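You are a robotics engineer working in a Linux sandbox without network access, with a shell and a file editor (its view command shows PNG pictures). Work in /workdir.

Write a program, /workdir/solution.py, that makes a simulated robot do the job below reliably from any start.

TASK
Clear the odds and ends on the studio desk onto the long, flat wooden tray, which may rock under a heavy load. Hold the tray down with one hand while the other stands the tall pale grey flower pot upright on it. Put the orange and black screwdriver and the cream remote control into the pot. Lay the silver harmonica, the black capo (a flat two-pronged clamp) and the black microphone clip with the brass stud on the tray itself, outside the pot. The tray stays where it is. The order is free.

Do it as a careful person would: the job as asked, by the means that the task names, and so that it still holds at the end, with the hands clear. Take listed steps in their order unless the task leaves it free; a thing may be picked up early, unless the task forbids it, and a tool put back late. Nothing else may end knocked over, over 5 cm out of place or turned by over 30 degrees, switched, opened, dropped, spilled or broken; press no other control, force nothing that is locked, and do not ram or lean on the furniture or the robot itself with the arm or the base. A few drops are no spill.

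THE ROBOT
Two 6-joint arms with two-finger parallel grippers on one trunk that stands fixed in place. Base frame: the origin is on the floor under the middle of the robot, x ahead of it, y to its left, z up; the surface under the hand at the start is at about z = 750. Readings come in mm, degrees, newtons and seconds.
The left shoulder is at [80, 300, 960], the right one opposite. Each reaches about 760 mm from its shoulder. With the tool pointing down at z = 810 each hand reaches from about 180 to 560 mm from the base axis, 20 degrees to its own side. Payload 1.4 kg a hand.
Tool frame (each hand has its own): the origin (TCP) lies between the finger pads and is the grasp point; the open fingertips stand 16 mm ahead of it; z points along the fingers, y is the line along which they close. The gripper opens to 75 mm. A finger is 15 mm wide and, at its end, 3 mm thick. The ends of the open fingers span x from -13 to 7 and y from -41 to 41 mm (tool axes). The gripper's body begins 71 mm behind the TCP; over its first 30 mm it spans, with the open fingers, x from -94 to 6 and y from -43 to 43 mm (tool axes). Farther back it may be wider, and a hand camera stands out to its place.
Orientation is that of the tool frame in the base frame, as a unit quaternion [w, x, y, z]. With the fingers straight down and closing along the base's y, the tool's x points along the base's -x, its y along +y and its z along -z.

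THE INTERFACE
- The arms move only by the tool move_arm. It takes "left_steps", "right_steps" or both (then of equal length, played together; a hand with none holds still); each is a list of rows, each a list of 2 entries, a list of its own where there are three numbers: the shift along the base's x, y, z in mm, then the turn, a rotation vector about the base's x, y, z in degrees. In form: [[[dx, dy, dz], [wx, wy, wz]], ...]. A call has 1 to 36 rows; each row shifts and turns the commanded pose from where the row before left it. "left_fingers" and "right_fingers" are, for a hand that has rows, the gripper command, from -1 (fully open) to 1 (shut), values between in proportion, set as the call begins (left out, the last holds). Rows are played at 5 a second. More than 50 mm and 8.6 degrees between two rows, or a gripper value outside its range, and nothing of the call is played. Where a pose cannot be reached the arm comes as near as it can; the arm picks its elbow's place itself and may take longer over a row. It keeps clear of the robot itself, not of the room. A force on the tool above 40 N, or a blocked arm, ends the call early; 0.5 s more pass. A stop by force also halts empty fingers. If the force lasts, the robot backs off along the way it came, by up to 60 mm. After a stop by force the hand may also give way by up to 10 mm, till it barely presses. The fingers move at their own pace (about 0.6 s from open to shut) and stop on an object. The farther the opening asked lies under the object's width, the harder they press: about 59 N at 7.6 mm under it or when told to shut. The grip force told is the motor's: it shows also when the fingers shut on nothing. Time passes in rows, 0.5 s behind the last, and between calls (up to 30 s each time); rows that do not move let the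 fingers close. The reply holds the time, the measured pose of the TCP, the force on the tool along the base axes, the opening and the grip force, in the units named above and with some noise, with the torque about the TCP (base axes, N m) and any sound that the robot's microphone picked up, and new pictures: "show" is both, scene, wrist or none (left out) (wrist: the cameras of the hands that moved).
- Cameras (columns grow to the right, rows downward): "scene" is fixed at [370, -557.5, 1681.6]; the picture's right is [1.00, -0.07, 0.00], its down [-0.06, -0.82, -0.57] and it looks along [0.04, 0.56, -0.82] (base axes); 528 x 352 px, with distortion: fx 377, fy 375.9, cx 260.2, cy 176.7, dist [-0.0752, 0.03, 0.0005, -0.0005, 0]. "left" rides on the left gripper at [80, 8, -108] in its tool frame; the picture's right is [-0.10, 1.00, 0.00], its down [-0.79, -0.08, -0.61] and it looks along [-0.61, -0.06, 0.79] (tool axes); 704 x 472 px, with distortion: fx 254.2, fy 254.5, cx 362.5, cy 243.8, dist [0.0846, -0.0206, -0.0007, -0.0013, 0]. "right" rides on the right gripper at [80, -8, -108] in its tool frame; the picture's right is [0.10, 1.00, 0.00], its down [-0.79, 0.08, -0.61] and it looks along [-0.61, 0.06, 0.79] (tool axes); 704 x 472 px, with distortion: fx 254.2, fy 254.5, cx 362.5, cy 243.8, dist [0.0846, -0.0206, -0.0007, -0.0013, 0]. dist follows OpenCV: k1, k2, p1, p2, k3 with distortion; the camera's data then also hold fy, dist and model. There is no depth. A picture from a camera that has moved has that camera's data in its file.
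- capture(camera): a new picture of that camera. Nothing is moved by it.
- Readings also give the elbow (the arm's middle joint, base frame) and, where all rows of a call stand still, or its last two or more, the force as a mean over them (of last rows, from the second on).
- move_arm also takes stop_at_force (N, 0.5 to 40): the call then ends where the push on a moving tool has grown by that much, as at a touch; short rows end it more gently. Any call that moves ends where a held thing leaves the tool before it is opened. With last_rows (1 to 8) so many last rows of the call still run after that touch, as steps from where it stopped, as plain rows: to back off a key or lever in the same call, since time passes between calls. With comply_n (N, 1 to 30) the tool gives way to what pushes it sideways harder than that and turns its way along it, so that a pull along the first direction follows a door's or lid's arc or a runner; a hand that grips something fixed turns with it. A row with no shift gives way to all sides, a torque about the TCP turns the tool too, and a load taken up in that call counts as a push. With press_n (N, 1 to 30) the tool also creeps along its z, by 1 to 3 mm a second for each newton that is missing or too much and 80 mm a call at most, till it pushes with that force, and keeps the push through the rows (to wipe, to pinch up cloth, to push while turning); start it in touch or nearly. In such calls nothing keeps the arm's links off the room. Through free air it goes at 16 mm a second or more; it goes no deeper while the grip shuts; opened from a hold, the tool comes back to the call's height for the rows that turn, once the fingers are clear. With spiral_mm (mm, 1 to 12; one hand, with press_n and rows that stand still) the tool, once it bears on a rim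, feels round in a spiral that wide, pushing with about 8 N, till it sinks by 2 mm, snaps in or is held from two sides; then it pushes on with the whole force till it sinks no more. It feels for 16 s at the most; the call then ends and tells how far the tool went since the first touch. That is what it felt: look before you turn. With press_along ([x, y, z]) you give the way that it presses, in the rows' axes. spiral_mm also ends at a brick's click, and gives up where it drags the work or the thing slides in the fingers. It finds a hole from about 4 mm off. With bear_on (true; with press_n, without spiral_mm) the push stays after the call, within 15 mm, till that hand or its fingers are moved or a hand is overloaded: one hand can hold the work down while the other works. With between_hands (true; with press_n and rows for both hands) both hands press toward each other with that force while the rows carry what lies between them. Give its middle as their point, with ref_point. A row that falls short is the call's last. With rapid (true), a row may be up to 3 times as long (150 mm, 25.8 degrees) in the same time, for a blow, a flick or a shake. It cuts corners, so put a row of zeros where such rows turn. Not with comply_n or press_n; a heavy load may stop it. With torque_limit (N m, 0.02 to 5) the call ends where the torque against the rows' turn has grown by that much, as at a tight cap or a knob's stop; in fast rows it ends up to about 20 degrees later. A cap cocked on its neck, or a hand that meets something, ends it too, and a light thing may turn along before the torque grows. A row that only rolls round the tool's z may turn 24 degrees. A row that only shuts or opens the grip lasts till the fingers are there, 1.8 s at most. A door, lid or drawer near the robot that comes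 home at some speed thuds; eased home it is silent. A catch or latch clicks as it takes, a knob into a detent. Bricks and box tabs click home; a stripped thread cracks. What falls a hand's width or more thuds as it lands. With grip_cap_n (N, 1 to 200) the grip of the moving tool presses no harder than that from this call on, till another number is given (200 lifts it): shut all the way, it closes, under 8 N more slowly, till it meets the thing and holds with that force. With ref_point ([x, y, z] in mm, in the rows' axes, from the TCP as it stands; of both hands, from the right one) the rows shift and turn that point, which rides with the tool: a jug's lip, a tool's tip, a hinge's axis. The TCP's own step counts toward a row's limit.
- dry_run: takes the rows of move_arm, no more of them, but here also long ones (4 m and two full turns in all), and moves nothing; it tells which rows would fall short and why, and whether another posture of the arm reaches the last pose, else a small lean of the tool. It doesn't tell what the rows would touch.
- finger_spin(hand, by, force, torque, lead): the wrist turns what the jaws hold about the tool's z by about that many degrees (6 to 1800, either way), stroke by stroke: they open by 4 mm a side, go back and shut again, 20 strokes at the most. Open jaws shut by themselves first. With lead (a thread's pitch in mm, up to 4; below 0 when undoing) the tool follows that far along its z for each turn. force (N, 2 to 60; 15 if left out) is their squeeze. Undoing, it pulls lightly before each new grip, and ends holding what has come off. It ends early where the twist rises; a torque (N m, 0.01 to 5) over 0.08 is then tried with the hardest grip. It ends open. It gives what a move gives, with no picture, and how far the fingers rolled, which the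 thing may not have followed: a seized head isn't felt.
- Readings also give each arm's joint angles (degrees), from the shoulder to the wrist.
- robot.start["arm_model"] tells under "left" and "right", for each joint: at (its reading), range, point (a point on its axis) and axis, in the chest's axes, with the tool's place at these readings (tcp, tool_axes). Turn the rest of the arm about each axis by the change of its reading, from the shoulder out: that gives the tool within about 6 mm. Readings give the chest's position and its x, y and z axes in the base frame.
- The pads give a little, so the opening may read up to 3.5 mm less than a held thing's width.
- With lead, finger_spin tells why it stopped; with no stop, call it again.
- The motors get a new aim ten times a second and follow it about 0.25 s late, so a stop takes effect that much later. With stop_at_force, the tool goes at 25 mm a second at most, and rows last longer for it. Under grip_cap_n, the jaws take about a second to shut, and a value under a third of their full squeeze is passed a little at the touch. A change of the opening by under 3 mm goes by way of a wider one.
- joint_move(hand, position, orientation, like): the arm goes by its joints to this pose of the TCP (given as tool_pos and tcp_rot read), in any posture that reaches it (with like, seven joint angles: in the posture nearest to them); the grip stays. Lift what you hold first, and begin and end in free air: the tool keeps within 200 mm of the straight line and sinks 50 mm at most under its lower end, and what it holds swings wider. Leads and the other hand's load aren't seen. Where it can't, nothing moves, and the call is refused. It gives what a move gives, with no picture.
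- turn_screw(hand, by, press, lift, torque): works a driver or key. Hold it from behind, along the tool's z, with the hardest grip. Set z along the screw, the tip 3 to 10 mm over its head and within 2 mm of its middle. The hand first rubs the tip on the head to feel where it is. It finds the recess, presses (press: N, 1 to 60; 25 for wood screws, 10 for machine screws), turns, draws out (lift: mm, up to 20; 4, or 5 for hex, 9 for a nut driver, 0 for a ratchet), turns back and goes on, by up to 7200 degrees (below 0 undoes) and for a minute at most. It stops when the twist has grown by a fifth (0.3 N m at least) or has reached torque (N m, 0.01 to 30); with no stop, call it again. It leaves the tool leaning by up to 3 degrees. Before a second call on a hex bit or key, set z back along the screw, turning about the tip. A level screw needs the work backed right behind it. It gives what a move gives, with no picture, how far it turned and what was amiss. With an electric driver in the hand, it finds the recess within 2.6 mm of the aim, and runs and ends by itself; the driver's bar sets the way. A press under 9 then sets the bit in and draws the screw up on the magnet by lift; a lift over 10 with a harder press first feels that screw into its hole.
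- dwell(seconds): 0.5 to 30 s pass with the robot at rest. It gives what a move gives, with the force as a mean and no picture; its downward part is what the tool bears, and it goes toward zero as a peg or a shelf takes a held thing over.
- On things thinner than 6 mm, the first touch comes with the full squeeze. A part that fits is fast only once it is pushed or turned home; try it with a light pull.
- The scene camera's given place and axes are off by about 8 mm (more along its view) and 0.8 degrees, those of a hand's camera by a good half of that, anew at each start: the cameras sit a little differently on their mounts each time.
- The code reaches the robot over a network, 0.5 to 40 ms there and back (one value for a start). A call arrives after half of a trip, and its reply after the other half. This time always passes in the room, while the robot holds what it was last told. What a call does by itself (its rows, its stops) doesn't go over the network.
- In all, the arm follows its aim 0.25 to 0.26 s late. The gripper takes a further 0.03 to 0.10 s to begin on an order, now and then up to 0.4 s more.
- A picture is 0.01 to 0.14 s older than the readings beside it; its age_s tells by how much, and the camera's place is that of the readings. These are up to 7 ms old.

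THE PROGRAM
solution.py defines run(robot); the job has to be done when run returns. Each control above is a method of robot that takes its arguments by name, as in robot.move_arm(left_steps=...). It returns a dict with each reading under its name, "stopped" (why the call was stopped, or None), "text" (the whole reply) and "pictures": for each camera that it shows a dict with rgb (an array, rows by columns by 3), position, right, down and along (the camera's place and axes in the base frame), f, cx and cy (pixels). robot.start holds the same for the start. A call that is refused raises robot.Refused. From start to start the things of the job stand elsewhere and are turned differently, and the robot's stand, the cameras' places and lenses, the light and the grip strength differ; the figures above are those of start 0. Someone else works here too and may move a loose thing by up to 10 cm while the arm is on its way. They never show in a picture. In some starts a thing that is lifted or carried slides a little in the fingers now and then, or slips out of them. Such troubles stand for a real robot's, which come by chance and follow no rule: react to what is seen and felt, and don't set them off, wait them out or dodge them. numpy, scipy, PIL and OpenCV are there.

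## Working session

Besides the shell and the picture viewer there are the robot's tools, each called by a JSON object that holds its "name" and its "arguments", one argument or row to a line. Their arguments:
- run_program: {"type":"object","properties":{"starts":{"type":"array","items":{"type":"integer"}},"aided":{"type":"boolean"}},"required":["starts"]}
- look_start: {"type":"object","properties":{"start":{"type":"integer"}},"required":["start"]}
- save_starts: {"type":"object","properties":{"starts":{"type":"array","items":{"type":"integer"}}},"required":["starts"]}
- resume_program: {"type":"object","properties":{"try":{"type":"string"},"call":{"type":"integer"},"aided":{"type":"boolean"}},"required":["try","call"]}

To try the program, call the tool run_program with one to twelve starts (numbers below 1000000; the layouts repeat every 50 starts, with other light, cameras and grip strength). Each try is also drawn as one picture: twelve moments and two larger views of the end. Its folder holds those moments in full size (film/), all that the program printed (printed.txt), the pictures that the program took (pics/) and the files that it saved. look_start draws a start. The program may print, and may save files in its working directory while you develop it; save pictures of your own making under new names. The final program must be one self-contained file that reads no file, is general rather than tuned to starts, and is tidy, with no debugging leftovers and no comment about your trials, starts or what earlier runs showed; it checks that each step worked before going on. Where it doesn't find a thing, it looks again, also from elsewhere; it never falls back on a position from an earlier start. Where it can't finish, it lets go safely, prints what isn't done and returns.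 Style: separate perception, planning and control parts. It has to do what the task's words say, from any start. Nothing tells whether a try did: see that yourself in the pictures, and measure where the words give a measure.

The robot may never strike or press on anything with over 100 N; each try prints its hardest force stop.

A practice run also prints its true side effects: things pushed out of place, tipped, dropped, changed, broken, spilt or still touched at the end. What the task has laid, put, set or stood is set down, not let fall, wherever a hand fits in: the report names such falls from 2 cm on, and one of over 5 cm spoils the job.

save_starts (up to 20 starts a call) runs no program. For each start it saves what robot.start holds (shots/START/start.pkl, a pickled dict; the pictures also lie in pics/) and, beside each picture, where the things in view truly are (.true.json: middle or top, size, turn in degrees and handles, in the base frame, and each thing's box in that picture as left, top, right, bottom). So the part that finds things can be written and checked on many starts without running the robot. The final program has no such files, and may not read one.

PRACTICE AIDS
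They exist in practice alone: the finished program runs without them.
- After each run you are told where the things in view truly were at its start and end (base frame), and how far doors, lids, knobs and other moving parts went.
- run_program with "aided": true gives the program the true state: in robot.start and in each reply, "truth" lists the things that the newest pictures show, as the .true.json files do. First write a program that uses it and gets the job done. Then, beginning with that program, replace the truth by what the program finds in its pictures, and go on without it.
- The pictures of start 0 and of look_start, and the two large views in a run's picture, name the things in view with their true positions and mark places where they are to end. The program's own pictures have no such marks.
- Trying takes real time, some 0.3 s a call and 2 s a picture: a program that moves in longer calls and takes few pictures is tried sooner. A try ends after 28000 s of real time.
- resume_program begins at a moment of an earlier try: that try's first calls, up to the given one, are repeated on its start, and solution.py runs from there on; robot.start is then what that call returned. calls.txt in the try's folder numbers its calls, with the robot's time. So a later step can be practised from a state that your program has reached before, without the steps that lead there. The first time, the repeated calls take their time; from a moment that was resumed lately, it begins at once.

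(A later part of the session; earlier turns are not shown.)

```bash
cd /workdir && cat src/d_planning.py
```

```text
# =============================================================================
# Planning
# =============================================================================

HOVER = 55.0
TIP_MARGIN = 3.0
BLOCKED = -10.0
POT_LANE = 24.0
HOLD_OPENING = 16.0
FINGERTIP = np.array([[7, 0, 15], [5.5, 0, 16.3], [-6.5, 0, 15], [-13, 0, 7]])
FINGERTIP_THICKNESS = 3.2
RESTS = {hand: tool_pose((280, 290 * SIDE[hand], 960)) for hand in HANDS}
# The boom microphone hangs over the desk's right end, above the hand cameras' sight (tray frame).
BOOM, BOOM_RADIUS = np.linspace((435, -39, 338), (615, -3, 338), 7), 35.0
# The gear is this high at its edge and at most; the screens at the back rise beyond that.
GEAR_EDGE, GEAR_TOP, LEAD_TOP, SCREENS_FROM = 22.0, 42.0, 3.0, 190.0


def polyline(corners, spacing):
    return np.vstack([np.linspace(a, b, int(np.linalg.norm(np.subtract(b, a)) / spacing) + 2)[:-1]
                      for a, b in zip(corners, corners[1:])] + [corners[-1:]])


def both_fingers(points, opening):
    points = points + [0, opening / 2, 0]
    return np.vstack([points, points * [1, -1, 1]])


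def fingertips(opening):
    return both_fingers(np.vstack([FINGERTIP, FINGERTIP + [0, FINGERTIP_THICKNESS, 0]]), opening)


def finger_edges(opening):
    pad = [(9, 0, -66), (7, 0, -12), *FINGERTIP, (-40, 0, -24), (-75, 0, -66)]
    back = [(8, 23, -54), (7, 7, -12), *(FINGERTIP + [0, FINGERTIP_THICKNESS, 0]), (-40, 5, -24),
            (-80, 23, -58), (-80, 23, -72), (8, 23, -72)]
    return both_fingers(np.vstack([polyline(pad, 8), polyline(back, 8)]), opening)


def hand_balls(hand, opening, load=()):
    """Middles (tool frame) and radii of balls that cover the hand and its load, with a margin."""
    body = [polyline([(6, 43, z), (-94, 43, z), (-94, -43, z), (6, -43, z), (6, 43, z)], 16) for z in (-68, -101)]
    edges = np.vstack([finger_edges(opening)] + body)
    margins = TIP_MARGIN + 0.07 * np.maximum(np.hypot(edges[:, 0], edges[:, 2] - 16) - 16, 0)
    camera_and_motor = np.array([(80, 8 * SIDE[hand], -108, 26), (55, 0, -122, 18), (25, 0, -135, 18),
                                 (-44, 0, -120, 50), (-44, 0, -160, 50)])
    load = np.reshape(load, (-1, 3))
    return (np.vstack([edges, camera_and_motor[:, :3], load]),
            np.r_[margins, camera_and_motor[:, 3], 8 + 0.05 * np.linalg.norm(load, axis=1)])


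def arm_balls(arm, angles, hand_model):
    """The balls of a hand and its arm in the base frame, for many postures."""
    p, R, joints, _ = arm.chain.forward(angles)
    links = np.concatenate([np.linspace(joints[:, 1], joints[:, 2], 4, axis=1)[:, 1:],
                            np.linspace(joints[:, 2], joints[:, 3], 8, axis=1)[:, 1:], joints[:, 4:5]], 1)
    points, radii = hand_model
    return (np.concatenate([p[:, None] + points @ R.transpose(0, 2, 1), links], 1),
            np.r_[radii, np.full(links.shape[1], 56.0)])


def distance_to(shape, pose, points):
    """A lower bound of the distance from points to a thing."""
    local = pose.local(points)
    radius, z = np.hypot(local[..., 0], local[..., 1]), local[..., 2]
    if shape is POT:
        wall = abs(radius - np.interp(z, POT_LEVELS, POT_RADII) + POT_WALL / 2) - POT_WALL / 2
        return np.where(z > POT_HEIGHT, np.hypot(np.maximum(wall, 0), z - POT_HEIGHT), wall)
    distance = np.maximum(radius - shape.radius, z - shape.height)
    near = distance < 60
    distance[near] = np.min([(local[near] @ faces[:, :3].T + faces[:, 3]).max(1) for faces in shape.faces], 0)
    return distance


class Room:
    """The free space for one arm, with the things at given poses and the other arm in a given posture."""

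    def __init__(self, scene, poses, hand, other_angles):
        self.scene, self.poses, self.hand, self.arm = scene, poses, hand, scene.calibration.arms[hand]
        coarse = np.array([(0, 0, -5), (-30, 0, -50), (-44, 0, -90), (-44, 0, -150), (70, 0, -110)]), [45, 65, 75, 55, 35]
        points, self.other_radii = arm_balls(scene.calibration.arms[OTHER[hand]], other_angles, coarse)
        self.other_points = points[0]
        self.gear, self.leads = scene.gear_distances()

    def slack(self, points, radii):
        """How far each set of balls keeps from everything; below zero if it cuts into something."""
        scene, height = self.scene, points[..., 2] - DESK_Z
        gear, on_tray = scene.grid.lookup(self.gear, points), scene.tray.local(points)
        top = np.minimum(GEAR_EDGE + 0.7 * np.maximum(-gear, 0), GEAR_TOP)
        off_tray = (abs(on_tray[..., :2]) - BED_HIGH).max(-1)
        distances = [np.maximum(gear, height - top),
                     np.maximum(scene.grid.lookup(self.leads, points), height - LEAD_TOP),
                     np.maximum(gear, 0.65 * (height - GEAR_TOP - 1.15 * (on_tray[..., 1] - SCREENS_FROM))),
                     np.maximum(np.maximum(off_tray, on_tray[..., 1] - BED_LOW[1]), height - TRAY_STRIP),
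                     np.maximum(abs(off_tray + 2) - 2, height - TRAY_BED)]
        distances += [distance_to(shape, pose, points) for shape, pose in self.poses.items()]
        centres = np.vstack([scene.tray.apply(BOOM), self.other_points])
        for centre, radius in zip(centres, np.r_[np.full(len(BOOM), BOOM_RADIUS), self.other_radii + 10]):
            if (abs(points[..., 1] - centre[1]) < radius + 70).any():
                distances.append(np.sqrt(((points - centre) ** 2).sum(-1)) - radius)
        self.dbg = (np.array(distances) - radii, points)  #DBG
        sunk = height - TRAY_BED * (off_tray < -4) < radii - TIP_MARGIN - 0.5
        return (np.min(distances, 0) - radii).clip(max=np.where(sunk, BLOCKED, np.inf)).min(-1)

    def slack_in(self, angles, opening, load=()):
        model = hand_balls(self.hand, opening, load)
        return np.concatenate([self.slack(*arm_balls(self.arm, angles[i:i + 400], model))
                               for i in range(0, len(angles), 400)])

    def judge(self, strokes, opening, leeway=0):
        """A cost for each row of poses that the empty hand passes; infinite if one is out of reach or blocked.

        The leeway is taken off the margins.
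        """
        costs = np.zeros(len(strokes))
        for poses in zip(*strokes):
            alive = np.flatnonzero(costs < np.inf)
            if not len(alive):
                break
            angles, reached = self.arm.postures([poses[i] for i in alive])
            slack = np.full(len(alive), BLOCKED)
            if reached.any():
                slack[reached] = self.slack_in(angles[reached], opening) + leeway
            stretch = np.maximum(45 - angles[:, 2], 0) / 20
            costs[alive] = np.maximum(costs[alive], np.where(slack < 0, np.inf, stretch ** 2 + 3 * np.exp(-abs(slack) / 3)))
        return costs

    def route(self, start, goal, opening, load=()):
        """Poses along a free way between two poses, or None; by a road map whose roads are tested as they are needed."""
        ends, _ = self.arm.chain.solve([start, goal], offsets=self.arm.errors[:6])
        between = [self.arm.chain.pose(q) for q in np.linspace(*ends, 4)]
        vias = [Pose(place.p + shift, facing.R) for place in between for facing in between
                for shift in lattice([0, -70], [0, 80 * SIDE[self.hand]], [0, 35, 90, 170])]
        angles, reached = self.arm.postures(vias)
        nodes = np.vstack([ends, angles[reached]])
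        slack = self.slack_in(nodes, opening, load)
        keep = np.r_[True, True, slack[2:] > 10]
        nodes, slack = nodes[keep], np.minimum(slack[keep], 10)
        places = self.arm.chain.forward(nodes)[0]
        lengths = np.maximum(np.linalg.norm(places[:, None] - places, axis=2), 3 * abs(nodes[:, None] - nodes).max(2))
        over_edge = np.maximum(20 - self.scene.front_edge.local(places)[:, 0], 0) * (len(load) > 0)
        costs = lengths + 20 + 3 * (over_edge + over_edge[:, None])

        def free(a, b):
            gone = np.linspace(0, lengths[a, b], int(lengths[a, b] / 10) + 3)
            wanted = np.minimum(np.minimum(slack[a] + 0.1 * gone, slack[b] + 0.1 * gone[::-1]) - 2, 6)
            return (self.slack_in(np.linspace(nodes[a], nodes[b], len(gone)), opening, load) >= wanted).all()

        tested = set()
        for _ in range(1500):
            after = dijkstra(costs, indices=1, return_predecessors=True)[1]
            if after[0] < 0:
                break
            roads = [(0, after[0])]
            while roads[-1][1] != 1:
                roads.append((roads[-1][1], after[roads[-1][1]]))
            blocked = [road for road in roads if road not in tested and not free(*road)]
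            tested.update(roads)
            for a, b in blocked:
                costs[a, b] = costs[b, a] = 0
            if not blocked:
                steps = np.vstack([np.linspace(nodes[a], nodes[b], int(lengths[a, b] / 19) + 2)[1:] for a, b in roads])
                return [self.arm.chain.pose(q) for q in steps[:-1]] + [goal]
        return None


@dataclass(eq=False)
class Grasp:
    hand: str
    grip: Grip
    opening: float
    on_thing: Pose          # the tool in the thing's frame
    retreat: np.ndarray     # the direction that the hand comes from, in the thing's frame
    cost: float

    def pose(self, thing_pose, back=0.0):
        return thing_pose @ self.on_thing.shifted(back * self.retreat)

    @property
    def release_opening(self):
        return min(self.opening, self.grip.width + max(12, 36 - self.grip.width))


@dataclass(eq=False)
class Delivery:
    """The hand comes straight down from above to where it lets go."""
    release: Pose
    rise: float
    cost: float

    @property
    def above(self):
        return self.release.shifted(self.rise * UP)

    @property
    def clear(self):
        return self.release.shifted(max(self.rise, HOVER) * UP)


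def hanging_cost(shape, tool):
    """How badly a thing held by a tool at this pose would hang down into the pot.

    It goes in deepest if its far end lies ahead of the fingers and on the camera's side.
    """
    aside, _, ahead = max(tool.local(shape.points), key=np.linalg.norm)
    depth = np.hypot(aside, ahead) + 0.6 * ahead + (40 if aside > 0 else -45)
    return (max(POT_HEIGHT - depth, 0) / 25) ** 2


def grasps_on(shape, hand):
    """All ways to pinch a thing that lies free."""
    grasps = []
    for grip in shape.grips:
        for opening, flip, roll, pitch in lattice(grip.openings, (-90, 90), range(-grip.most_roll, grip.most_roll + 1, 5),
                                                  (-55, -50, -45, -40, -30, -20, -10, 0, 10, 20, 30)):
            frame = turn(grip.across * UP) @ turn([0, grip.lean + roll, 0]) @ turn(flip * UP)
            R, retreat = frame @ turn([0, pitch, 0]) @ TOOL_DOWN, frame[:, 2]
            tips = (fingertips(opening) - [0, 0, 10]) @ R.T
            reach = -(tips @ retreat).min()
            bite = min(grip.bite[1], reach + (grip.at[2] + tips[:, 2].min()) / retreat[2])
            pose = Pose(grip.at + (reach - bite) * retreat - 10 * R[:, 2], R)
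            if bite >= grip.bite[0] and distance_to(shape, Pose(), pose.apply(finger_edges(opening))).min() > 1:
                cost = (grip.cost + (grip.openings[0] - opening) / 5 + (roll / 12) ** 2 + (pitch / 35) ** 2
                        + (grip.bite[1] - bite) / 4 + (hanging_cost(shape, pose) if shape in FOR_POT else 0))
                grasps.append(Grasp(hand, grip, opening, pose, retreat, cost))
                if abs(pitch) >= 30 and shape is not POT:
                    grasps.append(Grasp(hand, grip, opening, pose, retreat + pitch / 70 * frame[:, 0], cost + 0.2))
    return grasps


def ways_into_pot(shape, grasp):
    """Tool poses (pot frame, pointing along x) that hold a thing as deep in the pot as can be, with rise and cost."""
    load = grasp.on_thing.local(shape.points)
    points, radii = hand_balls(grasp.hand, grasp.release_opening, load)
    ways = []
    far_end = max(load, key=np.linalg.norm)
    for lean, ahead in lattice(range(30, 96, 5), range(-50, 41, 10)):
        R = tool_pose((0, 0, 0), 180 * (far_end[0] < 0), lean_y=-lean).R
        end = min(load @ R.T, key=lambda point: point[2])
        gaps = np.arange(POT_HEIGHT - POT_FLOOR + 36, 0, -4)
        places = np.c_[0 * gaps + ahead, 0 * gaps, POT_FLOOR + gaps - end[2]]
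        slack = np.minimum.accumulate((distance_to(POT, Pose(), places[:, None] + points @ R.T) - radii).min(1))
        off_middle = abs(ahead + end[0]) / 25
        costs = np.where(slack > 0, (gaps / 18) ** 2 + 3 * np.exp(-abs(slack) / 4) + off_middle ** 2, np.inf)
        best = costs.argmin()
        if gaps[best] < 140:
            ways.append((Pose(places[best], R), gaps[0] - gaps[best], costs[best]))
    return sorted(ways, key=lambda way: way[2])[:8]


def cheapest(options, extra_costs, count):
    """The best few options, each with its extra cost added."""
    priced = [replace(option, cost=option.cost + extra) for option, extra in zip(options, extra_costs) if extra < np.inf]
    return sorted(priced, key=lambda option: option.cost)[:count]


class Planner:
    """Chooses grasps, places and viewpoints."""

    def __init__(self, scene):
        self.scene = scene
        self.grasps_on, self.ways_into_pot = cache(grasps_on), cache(ways_into_pot)

    def room(self, hand, poses, without=None, other_pose=None):
        angles, _ = self.scene.calibration.arms[OTHER[hand]].postures([other_pose or RESTS[OTHER[hand]]])
        poses = {shape: pose for shape, pose in poses.items() if shape is not without}
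        if POT in poses and SCREWDRIVER in self.scene.in_pot:
            poses[POT_CROWN] = poses[POT]
        return Room(self.scene, poses, hand, angles)

    def grasps(self, shape, hand, poses, leeway):
        room, found = self.room(hand, poses, without=shape), []
        for opening in {opening for grip in shape.grips for opening in grip.openings}:
            grasps = [grasp for grasp in self.grasps_on(shape, hand) if grasp.opening == opening]
            strokes = [[grasp.pose(poses[shape], back) for back in (0, HOVER, 12)] for grasp in grasps]
            costs = room.judge(strokes, opening, leeway)
            found += [(grasp.cost + cost, grasp) for grasp, cost in zip(grasps, costs) if cost < np.inf]
        return found

    def transfer(self, shape, poses, pot_place, surcharge=lambda grasp: 0, leeway=0):
        """Cost, grasp and delivery of the best way to take a thing where it belongs, or None."""
        best = None
        grasps = [(cost + surcharge(grasp), grasp)
                  for hand in HANDS for cost, grasp in self.grasps(shape, hand, poses, leeway)]
        for tries, (cost, grasp) in enumerate(sorted(grasps, key=lambda priced: priced[0])[:30]):
            if best and (tries >= 4 or cost > best[0]):
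                break
            for delivery in self.deliveries(shape, grasp, poses, pot_place)[:1]:
                if not best or cost + delivery.cost < best[0]:
                    best = cost + delivery.cost, grasp, delivery
        return best

    def best_transfer(self, shape, pot_place, failed_grasps):
        """Grasp and delivery for a thing, or None.  Margins are narrowed only where they leave no good way."""
        def surcharge(grasp):
            return sum(1 + (failed.hand == grasp.hand) for failed in failed_grasps if failed.grip is grasp.grip)

        least, best = np.inf, None
        for leeway, penalty in ((0, 0), (2.5, 25), (5, 100)):
            plan = least > penalty and self.transfer(shape, self.scene.poses, pot_place, surcharge, leeway)
            if plan and plan[0] + penalty < least:
                least, best = plan[0] + penalty, plan[1:]
        planned(self, shape, best and (least, *best))  #DBG
        return best

    def deliveries(self, shape, grasp, poses, pot_place):
        """The best few ways to set down a thing that is held so."""
        room = self.room(grasp.hand, poses, without=shape)
        if shape in FOR_POT:
            options = [Delivery(flat_pose(*pot_place, heading) @ pose, rise, cost + (heading / 150) ** 2)
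                       for pose, rise, cost in self.ways_into_pot(shape, grasp) for heading in range(-120, 121, 15)]
        elif shape is POT:
            options = [Delivery(grasp.pose(flat_pose(*pot_place, yaw)), 35, (yaw / 30) ** 2) for yaw in range(-60, 61, 10)]
        else:
            options = [Delivery(grasp.pose(pose), HOVER - TRAY_BED, cost)
                       for cost, pose in self.places_on_tray(shape, poses[shape], room.poses, pot_place)]
        for first in range(0, len(options), 150):
            batch = options[first:first + 150]
            costs = room.judge([[option.release, option.clear] for option in batch], grasp.release_opening)
            if costs.min() < np.inf:
                return cheapest(batch, costs, 5)
        return []

    def places_on_tray(self, shape, now, others, pot_place):
        """Free poses on the tray's bed with their costs, the best first: the things leave room for the pot."""
        tray = self.scene.tray
        spots = lattice(range(-190, 191, 10), range(-25, 48, 12), range(-90, 91, 15))
        middles = tray.apply(np.c_[spots[:, :2], np.full(len(spots), TRAY_BED)])
        facings = turn(np.outer(now.yaw + spots[:, 2], UP))
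        points = middles[:, None] + shape.outline @ facings.transpose(0, 2, 1)
        local = tray.local(points)[..., :2]
        border = np.minimum(local - BED_LOW, BED_HIGH - local).min((1, 2))
        apart = from_pot = np.linalg.norm(points - pot_place, axis=2).min(1) - POT_RADII[1]
        for other, pose in others.items():
            sides = ConvexHull(pose.apply(other.outline)[:, :2]).equations
            apart = np.minimum(apart, (points[..., :2] @ sides[:, :2].T + sides[:, 2]).min(1).max(1))
        costs = ((from_pot.max() - from_pot) / 30 + (spots[:, 1] + 25) / 60 + np.linalg.norm(middles - now.p, axis=1) / 250
                 + (spots[:, 2] / 100) ** 2 + 1.5 * np.exp(-abs(border - 10) / 6) + 3 * np.exp(-abs(apart - 10) / 6))
        return [(costs[i], Pose(middles[i], facings[i])) for i in np.argsort(costs) if min(border[i], apart[i]) > 10]

    def pot_place(self, poses):
        """Where on the tray the pot leaves the best ways for the things that are to go into it."""
        places = [self.scene.tray.apply([along, POT_LANE, TRAY_BED]) for along in (30, 10, 60, 85, 110, 135, -50, -110)]
        costs = []
        for place in places:
            gap = min([100] + [np.hypot(*(pose.apply(shape.outline) - place)[:, :2].T).min() - POT_RADII[1]
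                               for shape, pose in poses.items() if shape is not POT])
            plans = [self.transfer(shape, poses if shape is POT else {**poses, POT: Pose(place)}, place)
                     for shape in (POT, *FOR_POT) if shape in poses and gap > 8]
            costs.append(sum(plan[0] if plan else 100 for plan in plans) + 1000 * np.exp(-max(gap - 8, 0) / 1.5))
            note("   pot place", self.scene.tray.local(place)[0].round(), round(gap), [plan and round(plan[0]) for plan in plans])  #DBG
            if costs[-1] < 14:
                break
        return places[np.argmin(costs)]

    def tray_hold(self, hand, carrier_pose, pot_place):
        """A pose whose fingertips rest on the tray, well away from the pot's place and the hand that brings it."""
        room = self.room(hand, {**self.scene.poses, POT: Pose(pot_place)}, other_pose=carrier_pose)
        holds = []
        for x, y, yaw, lean in lattice(range(-195, 196, 15), (-64, -35, -10, 20, 55), (0, -45, 45), (0, -20)):
            spot = self.scene.tray.apply([x, y, TRAY_BED if y > BED_LOW[1] else TRAY_STRIP])
            R = turn(yaw * UP) @ TOOL_DOWN @ turn([0, lean, 0])
            cost = abs(yaw) / 90 + abs(lean) / 40 + (y / 45) ** 2 + 4 * np.exp(-SIDE[hand] * (spot - pot_place)[1] / 120)
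            holds.append((cost, Pose(spot - (fingertips(HOLD_OPENING) @ R.T)[:, 2].min() * UP, R)))
        costs, poses = zip(*sorted(holds, key=lambda hold: hold[0])[:450])
        costs += room.judge([[pose.shifted(5 * UP), pose.shifted(HOVER * UP)] for pose in poses], HOLD_OPENING + 10)
        if costs.min() == np.inf:
            raise Trouble("there is no room to hold the tray down")
        return poses[costs.argmin()]

    def viewpoint(self, xy):
        """The hand and the pose for a good look down at a place, or None."""
        place, found = np.r_[xy, DESK_Z], []
        choices = lattice(range(-100, 101, 20), (-15, 0, 15), (5, -5, -15, -30), (230, 280, 330, 370, 410), (-0.3, -0.45))
        sights = unit(np.outer(choices[:, 4], [1, 0, 0]) + UP) * choices[:, 3:4]
        for hand in HANDS:
            mount = nominal_mount(hand).p
            poses = [tool_pose(place, *choice[:3]) @ Pose(-sight - mount) for choice, sight in zip(choices, sights)]
            eyes = np.array([pose.apply(mount) for pose in poses])
            costs = self.room(hand, self.scene.poses).judge([[pose, pose.shifted(-15 * UP)] for pose in poses], FULL_OPENING)
            costs += (8 * (1 - unit(eyes - place)[:, 2]) + abs(choices[:, 0]) / 100 + abs(choices[:, 3] - 290) / 60
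                      - 4 * choices[:, 4] - SIDE[hand] * xy[1] / 300)
            if POT in self.scene.poses:
                lines = np.linspace(place + ring(40, 20, 8), eyes[:, None], 24)
                costs += 8 * (distance_to(POT, self.scene.poses[POT], lines).min(0) < 3).mean(1)
            found.append((costs.min(), hand, poses[costs.argmin()]))
        cost, hand, pose = min(found, key=lambda option: option[0])
        return (hand, pose) if cost < np.inf else None
```

```bash
cd /workdir && cat src/e_control.py
```

```text
# =============================================================================
# Control
# =============================================================================

class Arms:
    """Moves the hands through true poses, making up for the joints' friction and for their sag under a load."""

    FRICTION_LAG = np.array([0.2, 0.55, 0.32, 0.25, 0.2, 0.25])
    STIFFNESS = np.array([1400, 1400, 1400, 175, 175, 175])    # N mm per degree
    ROWS_PER_CALL = 34
    STILL = [[0, 0, 0], [0, 0, 0]]

    def __init__(self, robot, calibration):
        self.robot, self.calibration = robot, calibration
        self.reply = robot.start
        self.lead = {hand: np.zeros(6) for hand in HANDS}
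        self.weight = {hand: 0.0 for hand in HANDS}
        self.load_centre = {hand: np.zeros(3) for hand in HANDS}

    def pose(self, hand):
        return self.calibration.arms[hand].true_pose(read_pose(self.reply, hand), read_angles(self.reply, hand))

    def opening(self, hand):
        return self.reply[hand + "_width"]

    def holding(self, hand):
        return self.opening(hand) > 2 and self.reply[hand + "_grasp_force"] > 15

    def bearing_down(self, hand):
        return bool(self.reply.get(hand + "_still pressing with"))

    def view(self, hand):
        """A picture from where the hand stands."""
        if hand not in (self.reply.get("pictures") or ()):
            self.play({hand: [self.STILL]}, show="wrist")
        return self.calibration.view(self.reply, hand)

    def rows(self, hand, waypoints, step, weight):
        """Rows through the waypoints, on which the hand gradually takes up or gives up its load's weight."""
        arm = self.calibration.arms[hand]
        path = interpolate([read_pose(self.reply, hand)] + arm.readings_for(waypoints), step, min(6.5, step / 2))
        angles, _ = arm.chain.solve(path)
        leads = [self.lead[hand]]
        for change in np.diff(angles, axis=0):
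            leads.append(np.clip(leads[-1] + 2.3 * change, -self.FRICTION_LAG, self.FRICTION_LAG))
        weights = np.linspace(self.weight[hand], self.weight[hand] if weight is None else weight, len(path))
        p, R, points, axes = arm.chain.forward(angles)
        levers = (axes * np.cross((p + R @ self.load_centre[hand])[:, None] - points, UP)).sum(2)
        aims = [arm.chain.pose(q + extra) @ arm.chain.pose(q).inverse() @ pose
                for q, extra, pose in zip(angles, leads + weights[:, None] * levers / self.STIFFNESS, path)]
        aims = interpolate(aims, 48, 8.3)
        self.lead[hand], self.weight[hand] = leads[-1], weights[-1]
        return [[(b.p - a.p).tolist(), turn_vector(b.R @ a.R.T).tolist()] for a, b in zip(aims, aims[1:])]

    def play(self, rows, show="none", **options):
        """Plays rows for one hand or both.  A stop is a trouble, unless a touch was asked for."""
        count = max(len(own) for own in rows.values())
        for first in range(0, count, self.ROWS_PER_CALL):
            last = min(count, first + self.ROWS_PER_CALL)
            rest = [self.STILL] * 2 if last == count and show != "none" else []
            steps = {hand + "_steps": (own + [self.STILL] * count)[first:last] + rest for hand, own in rows.items()}
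            self.reply = self.robot.move_arm(**steps, **options, show=show if rest else "none")
            log(self, rows, options)  #DBG
            for hand in HANDS:
                self.weight[hand] *= self.holding(hand)
            if self.reply["stopped"] and "stop_at_force" in options:
                return
            if self.reply["stopped"]:
                raise Trouble("a move was " + self.reply["stopped"].split(";")[0])

    def move_both(self, poses, **options):
        self.play({hand: self.rows(hand, [pose], 35, None) for hand, pose in poses.items()}, **options)

    def move(self, hand, waypoints, step=35, weight=None, **options):
        self.play({hand: self.rows(hand, waypoints, step, weight)}, **options)
        note("      err", self.pose(hand).p - waypoints[-1].p, round(self.pose(hand).gap(waypoints[-1])[1], 1))  #DBG

    def settle(self, hand, pose, within, **options):
        """Moves to a pose, and tries again if the hand is left short of it."""
        for _ in range(3):
            if self.pose(hand).gap(pose)[0] > within:
                self.move(hand, [pose], 8, **options)

    def lower(self, hand, pose):
        """Lowers the hand through a pose until it lags behind its aim: it, or what it holds, then rests on something."""
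        self.move(hand, [pose], 1 if self.weight[hand] else 3, weight=0)
        for depth in range(0, 21, 4):
            if self.pose(hand).p[2] > pose.p[2] - depth + (3 if depth else 5):
                return
            self.play({hand: [[[0, 0, -2], [0, 0, 0]]] * 2})
        raise Trouble(f"the {hand} hand met nothing where it should have come to rest")

    def set_opening(self, hand, opening):
        if abs(self.opening(hand) - opening) > 1.5:
            self.play({hand: [self.STILL] * 5}, **{hand + "_fingers": 1 - 2 * opening / FULL_OPENING})

    def bear_down(self, hand, force):
        self.play({hand: [self.STILL] * 5}, press_n=force, press_along=[0, 0, -1], bear_on=True)


# Places and angles (yaw, lean about x, lean about y) from which the left hand looks the desk over.
SURVEY = [((370, 290, 975), (0, 0, 0)), ((440, 300, 985), (-50, -10, -10)), ((530, 270, 990), (0, 0, -25)),
          ((520, 130, 990), (-25, -10, -25)), ((470, 140, 990), (45, 0, -15)), ((390, 130, 985), (0, 0, -8))]
# Places to look at for a missing thing: from its last place, and from the tray's middle.
NEAR_TOUR = [(0, 0), (0, 90), (0, -90)]
DESK_TOUR = [(-20, 300), (120, 250), (120, 50), (-20, 100), (-20, -130), (130, -170), (-20, -330)]
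ORDER = (*FOR_TRAY, POT, *FOR_POT)
POT_WEIGHT, HOLD_FORCE = 6.5, 6.0
LAST_LOOK, LIFT = 40.0, 47.0
ROUNDS, TRIES = 2, 4


@dataclass
class Load:
    """A thing in a hand, and the pose that it was taken from."""
    shape: Shape
    grasp: Grasp
    origin: Pose


class Worker:
    """Does the job thing by thing, and checks each step by sight or by feel."""

    def __init__(self, robot):
        self.mishaps = (Trouble, robot.Refused)
        self.calibration = Calibration(robot.start)
        self.arms = Arms(robot, self.calibration)
        self.scene = self.planner = self.pot_place = self.load = None
        self.finished = set()
        self.failed_grasps = []

    # ---- getting about

    def travel(self, hand, goal, step=35, **options):
        arms, load = self.arms, ()
        if self.load and self.load.grasp.hand == hand:
            load = self.load.grasp.on_thing.local(self.load.shape.points)
        elif arms.pose(hand).p[2] < DESK_Z + HOVER:
            arms.settle(hand, arms.pose(hand).shifted(HOVER * UP), 15)
        room = self.planner.room(hand, self.scene.poses, other_pose=arms.pose(OTHER[hand]))
        for _ in range(3):
            route = room.route(arms.pose(hand), goal, arms.opening(hand), load)
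            if route:
                arms.move(hand, route, step, **options)
                return
            note("NO ROUTE")  #DBG
            arms.move(hand, [arms.pose(hand).shifted(30 * UP)], 8)
        raise Trouble(f"there is no free way for the {hand} hand")

    def park(self, hand):
        if self.arms.pose(hand).gap(RESTS[hand])[0] > 25:
            self.travel(hand, RESTS[hand])
        self.arms.set_opening(hand, FULL_OPENING)

    def clear_hands(self):
        for hand in HANDS:
            self.park(hand)

    # ---- looking

    def glance(self):
        return [self.arms.view(hand) for hand in HANDS]

    def overview(self):
        """Views of the whole desk, from well above all that stands on it."""
        views = self.glance()
        for i, (place, angles) in enumerate(SURVEY):
            mirrored = np.multiply(SURVEY[-i], [(1, -1, 1), (-1, -1, 1)])
            self.arms.move_both({"left": tool_pose(place, *angles), "right": tool_pose(mirrored[0], *mirrored[1])},
                                show="wrist")
            views += self.glance()
        self.arms.move_both(RESTS, show="wrist")
        return views + self.glance()

    def survey(self):
        self.scene = Scene(self.calibration, self.overview())
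        self.planner = Planner(self.scene)
        self.locate(POT)
        self.scene.follow(self.glance())
        for shape in self.scene.lost.copy():
            self.search(shape)
        self.pot_place = self.planner.pot_place({shape: pose for shape, pose in self.scene.poses.items()
                                                 if shape not in FOR_TRAY})

    def look_at(self, xy):
        """Views of a place: one, or none if no hand gets there."""
        viewpoint = self.planner.viewpoint(xy)
        if not viewpoint:
            return []
        hand, pose = viewpoint
        self.park(OTHER[hand])
        self.travel(hand, pose)
        self.arms.set_opening(hand, FULL_OPENING)
        return [self.arms.view(hand)]

    def search(self, shape):
        """Looks for a thing round its last place, then all over the desk; tells whether it was found."""
        note("search", shape.name)  #DBG
        scene = self.scene
        if shape is POT:
            self.clear_hands()
            if POT not in scene.poses or not scene.find(POT, self.glance(), around(scene.poses[POT].p)):
                scene.take_in(self.overview())
            return POT not in scene.lost
        tours = [scene.poses[shape].p[:2] + NEAR_TOUR] if shape in scene.poses else []
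        for tour in tours + [scene.tray.p[:2] + DESK_TOUR]:
            views = []
            for xy in tour:
                views += self.look_at(xy)
                if views and scene.find(shape, views, around(xy)):
                    return True
        return False

    def locate(self, shape):
        if shape in self.scene.lost and not self.search(shape):
            raise Trouble(f"the {shape.name} is nowhere to be seen")

    def still_there(self, shape, views):
        """Whether the views show a thing and its neighbours where they were; if not, the scene is put right.

        The first view is the close one.
        """
        before = self.scene.poses[shape]
        moved = self.scene.follow(views)
        return self.scene.check(shape, views[:1]) and not moved and max(before.gap(self.scene.poses[shape])) < 8

    def confirm_on_tray(self, shape, views):
        """Counts a thing as finished if these views, or else a second look, show it on the tray."""
        self.finished.discard(shape)
        if not (self.scene.check(shape, views) and self.scene.on_tray(shape)
                or self.search(shape) and self.scene.on_tray(shape)):
            raise Trouble(f"the {shape.name} is not to be seen wholly on the tray")
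        self.finished.add(shape)

    def confirm_in_pot(self, shape):
        """Counts a thing as finished if a look from above shows it in the pot; tells whether it does."""
        if any(self.scene.shows_in_pot(shape, view) for view in self.look_at(self.scene.poses[POT].p[:2])):
            self.finished.add(shape)
        return shape in self.finished

    # ---- handling one thing

    def approach(self, shape):
        """Brings an open hand over a thing, following it if it has been moved; returns the plan for it."""
        for _ in range(5):
            self.locate(shape)
            plan = self.planner.best_transfer(shape, self.pot_place, self.failed_grasps)
            if not plan:
                self.scene.lost.add(shape)
                raise Trouble(f"no hand can take the {shape.name} from where it seems to be")
            grasp, delivery = plan
            self.park(OTHER[grasp.hand])
            self.arms.set_opening(grasp.hand, grasp.opening)
            self.travel(grasp.hand, grasp.pose(self.scene.poses[shape], HOVER), show="wrist")
            views = [self.arms.view(hand) for hand in (grasp.hand, OTHER[grasp.hand])]
            self.scene.learn_from(views[0])
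            if self.still_there(shape, views):
                return grasp, delivery
        raise Trouble(f"the {shape.name} does not stay in one place")

    def grip(self, shape, grasp):
        arms, hand = self.arms, grasp.hand
        arms.move(hand, [grasp.pose(self.scene.poses[shape], LAST_LOOK)], 8, show="wrist")
        if not self.still_there(shape, [arms.view(hand)]):
            raise Trouble(f"something was moved as the hand reached for the {shape.name}")
        pose = self.scene.poses[shape]
        arms.move(hand, [grasp.pose(pose, 26)], 6)
        arms.move(hand, [grasp.pose(pose, 12)], 5)
        arms.move(hand, [grasp.pose(pose, -1)], 4)
        self.failed_grasps.append(grasp)
        if arms.pose(hand).p[2] > grasp.pose(pose).p[2] + 6.5:
            raise Trouble(f"the fingers did not get down beside the {shape.name}")
        arms.set_opening(hand, 0)
        width = arms.opening(hand)
        if not arms.holding(hand) or abs(width - grasp.grip.width) > 5:
            arms.set_opening(hand, grasp.opening)
            raise Trouble(f"the fingers closed to {width:.0f} mm on the {shape.name}, not to {grasp.grip.width:.0f}")
        self.failed_grasps.pop()
        self.load = Load(shape, grasp, self.scene.poses.pop(shape))

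    def check_grip(self):
        if not self.arms.holding(self.load.grasp.hand):
            raise Trouble(f"the {self.load.shape.name} slipped out of the fingers")

    def carry(self, delivery):
        arms, grasp, heavy = self.arms, self.load.grasp, self.load.shape is POT
        if heavy:
            arms.load_centre[grasp.hand] = grasp.on_thing.local(0.45 * POT_HEIGHT * UP)
            arms.move(grasp.hand, [arms.pose(grasp.hand)] * 5, weight=POT_WEIGHT)
        arms.move(grasp.hand, [grasp.pose(self.load.origin, LIFT)], 7)
        self.check_grip()
        peek(self)  #DBG
        self.travel(grasp.hand, delivery.above, 10 if heavy else 35)
        arms.settle(grasp.hand, delivery.above, 8)
        self.check_grip()

    def give_up_load(self):
        load, self.load = self.load, None
        self.scene.expect(load.shape, self.arms.pose(load.grasp.hand) @ load.grasp.on_thing.inverse())

    def let_go(self, delivery):
        grasp = self.load.grasp
        self.check_grip()
        peek(self)  #DBG
        self.give_up_load()
        self.arms.set_opening(grasp.hand, grasp.release_opening)
        self.arms.move(grasp.hand, [delivery.clear], 10)

    def set_down(self, delivery):
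        hand = self.load.grasp.hand
        self.arms.move(hand, [delivery.release.shifted(15 * UP)], 6)
        self.arms.lower(hand, delivery.release)
        self.let_go(delivery)

    def hold_tray(self, hand, carrier_pose):
        pose = self.planner.tray_hold(hand, carrier_pose, self.pot_place)
        self.arms.set_opening(hand, HOLD_OPENING)
        self.travel(hand, pose.shifted(HOVER * UP))
        self.arms.move(hand, [pose.shifted(12 * UP)], 8)
        self.arms.lower(hand, pose)
        if self.arms.pose(hand).p[2] > pose.p[2] + 8:
            raise Trouble("something lies where the tray is to be held")
        self.arms.bear_down(hand, HOLD_FORCE)

    # ---- the steps of the job

    def lay_on_tray(self, shape):
        grasp, delivery = self.approach(shape)
        self.grip(shape, grasp)
        self.carry(delivery)
        self.set_down(delivery)
        self.confirm_on_tray(shape, [self.arms.view(grasp.hand)])

    def stand_pot_on_tray(self):
        self.pot_place = self.planner.pot_place(self.scene.poses)
        grasp, delivery = self.approach(POT)
        helper = OTHER[grasp.hand]
        self.hold_tray(helper, delivery.release)
        self.grip(POT, grasp)
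        self.carry(delivery)
        if not self.arms.bearing_down(helper):
            self.arms.bear_down(helper, HOLD_FORCE)
        self.set_down(delivery)
        self.confirm_on_tray(POT, self.look_at(self.pot_place[:2]) + self.glance())

    def put_in_pot(self, shape):
        if shape in self.scene.in_pot and self.confirm_in_pot(shape):
            return
        self.pot_place = np.r_[self.scene.poses[POT].p[:2], DESK_Z + TRAY_BED]
        grasp, delivery = self.approach(shape)
        self.grip(shape, grasp)
        self.carry(delivery)
        self.scene.follow([self.arms.view(OTHER[grasp.hand])])
        if np.linalg.norm(self.scene.poses[POT].p - self.pot_place) > 15:
            raise Trouble("the flower pot has been moved")
        self.arms.move(grasp.hand, [delivery.release.shifted(min(50, delivery.rise) * UP)], 12)
        self.arms.settle(grasp.hand, delivery.release, 6, stop_at_force=7)
        self.let_go(delivery)
        if not self.confirm_in_pot(shape):
            raise Trouble(f"the {shape.name} is not to be seen in the pot")

    def clear_away(self, shape):
        self.locate(POT)
        self.scene.follow(self.glance())
        if shape in FOR_TRAY:
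            self.lay_on_tray(shape)
        elif shape is POT:
            self.stand_pot_on_tray()
        elif POT in self.finished:
            self.put_in_pot(shape)

    def review(self):
        """Looks whether all that was put on the tray is still there."""
        views = []
        for shape in (POT, *FOR_TRAY):
            if shape in self.finished:
                pose = self.scene.poses[shape]
                self.scene.prepare(views)
                views = [view for view in views if shows_well(view, shape, pose)] or self.look_at(pose.p[:2])
                self.confirm_on_tray(shape, views or self.glance())

    # ---- when something goes wrong

    def attempt(self, step, *arguments):
        """Runs a step and tells whether it went through."""
        try:
            step(*arguments)
        except self.mishaps as trouble:
            print(f"Trouble: {trouble}.")
            note("TROUBLE", trouble)  #DBG
            return False
        return True

    def unload(self):
        """Puts what a hand holds back where it came from, or notes where it has fallen."""
        grasp = self.load.grasp
        if self.arms.holding(grasp.hand):
            back = Delivery(grasp.pose(self.load.origin), LIFT, 0)
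            self.travel(grasp.hand, back.above, 12)
            self.set_down(back)
        else:
            self.give_up_load()
            self.arms.move(grasp.hand, [self.arms.pose(grasp.hand).shifted(40 * UP)], 10)

    def unload_here(self):
        """Lowers what a hand holds until it touches something, and lets go."""
        arms, grasp = self.arms, self.load.grasp
        start = arms.pose(grasp.hand)
        lowest = (start @ grasp.on_thing.inverse()).apply(self.load.shape.points)[:, 2].min()
        arms.move(grasp.hand, [start.shifted((DESK_Z - lowest) * UP)], 4, stop_at_force=10)
        self.let_go(Delivery(arms.pose(grasp.hand), HOVER, 0))

    def recover(self):
        """Empties the hands and takes them away; tells whether it is safe to go on."""
        for step in (self.unload, self.unload, self.unload_here, self.unload):
            if self.load:
                self.attempt(step)
        return (not self.load and (self.attempt(self.clear_hands) or self.attempt(self.clear_hands))
                and self.attempt(self.locate, POT))

    def clear_desk(self):
        for _ in range(ROUNDS):
            for shape, _ in itertools.product(ORDER, range(TRIES)):
                if shape not in self.finished and not self.attempt(self.clear_away, shape) and not self.recover():
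                    return
            if self.attempt(self.review) and self.finished == set(ORDER):
                return

    def work(self):
        if self.attempt(self.survey) or self.attempt(self.survey):
            self.clear_desk()
            self.attempt(self.clear_hands)


def run(robot):
    worker = Worker(robot)
    worker.work()
    undone = [shape.name for shape in ORDER if shape not in worker.finished]
    print("Not done: " + ", ".join(undone) + "." if undone else "Everything is on the tray.")
```

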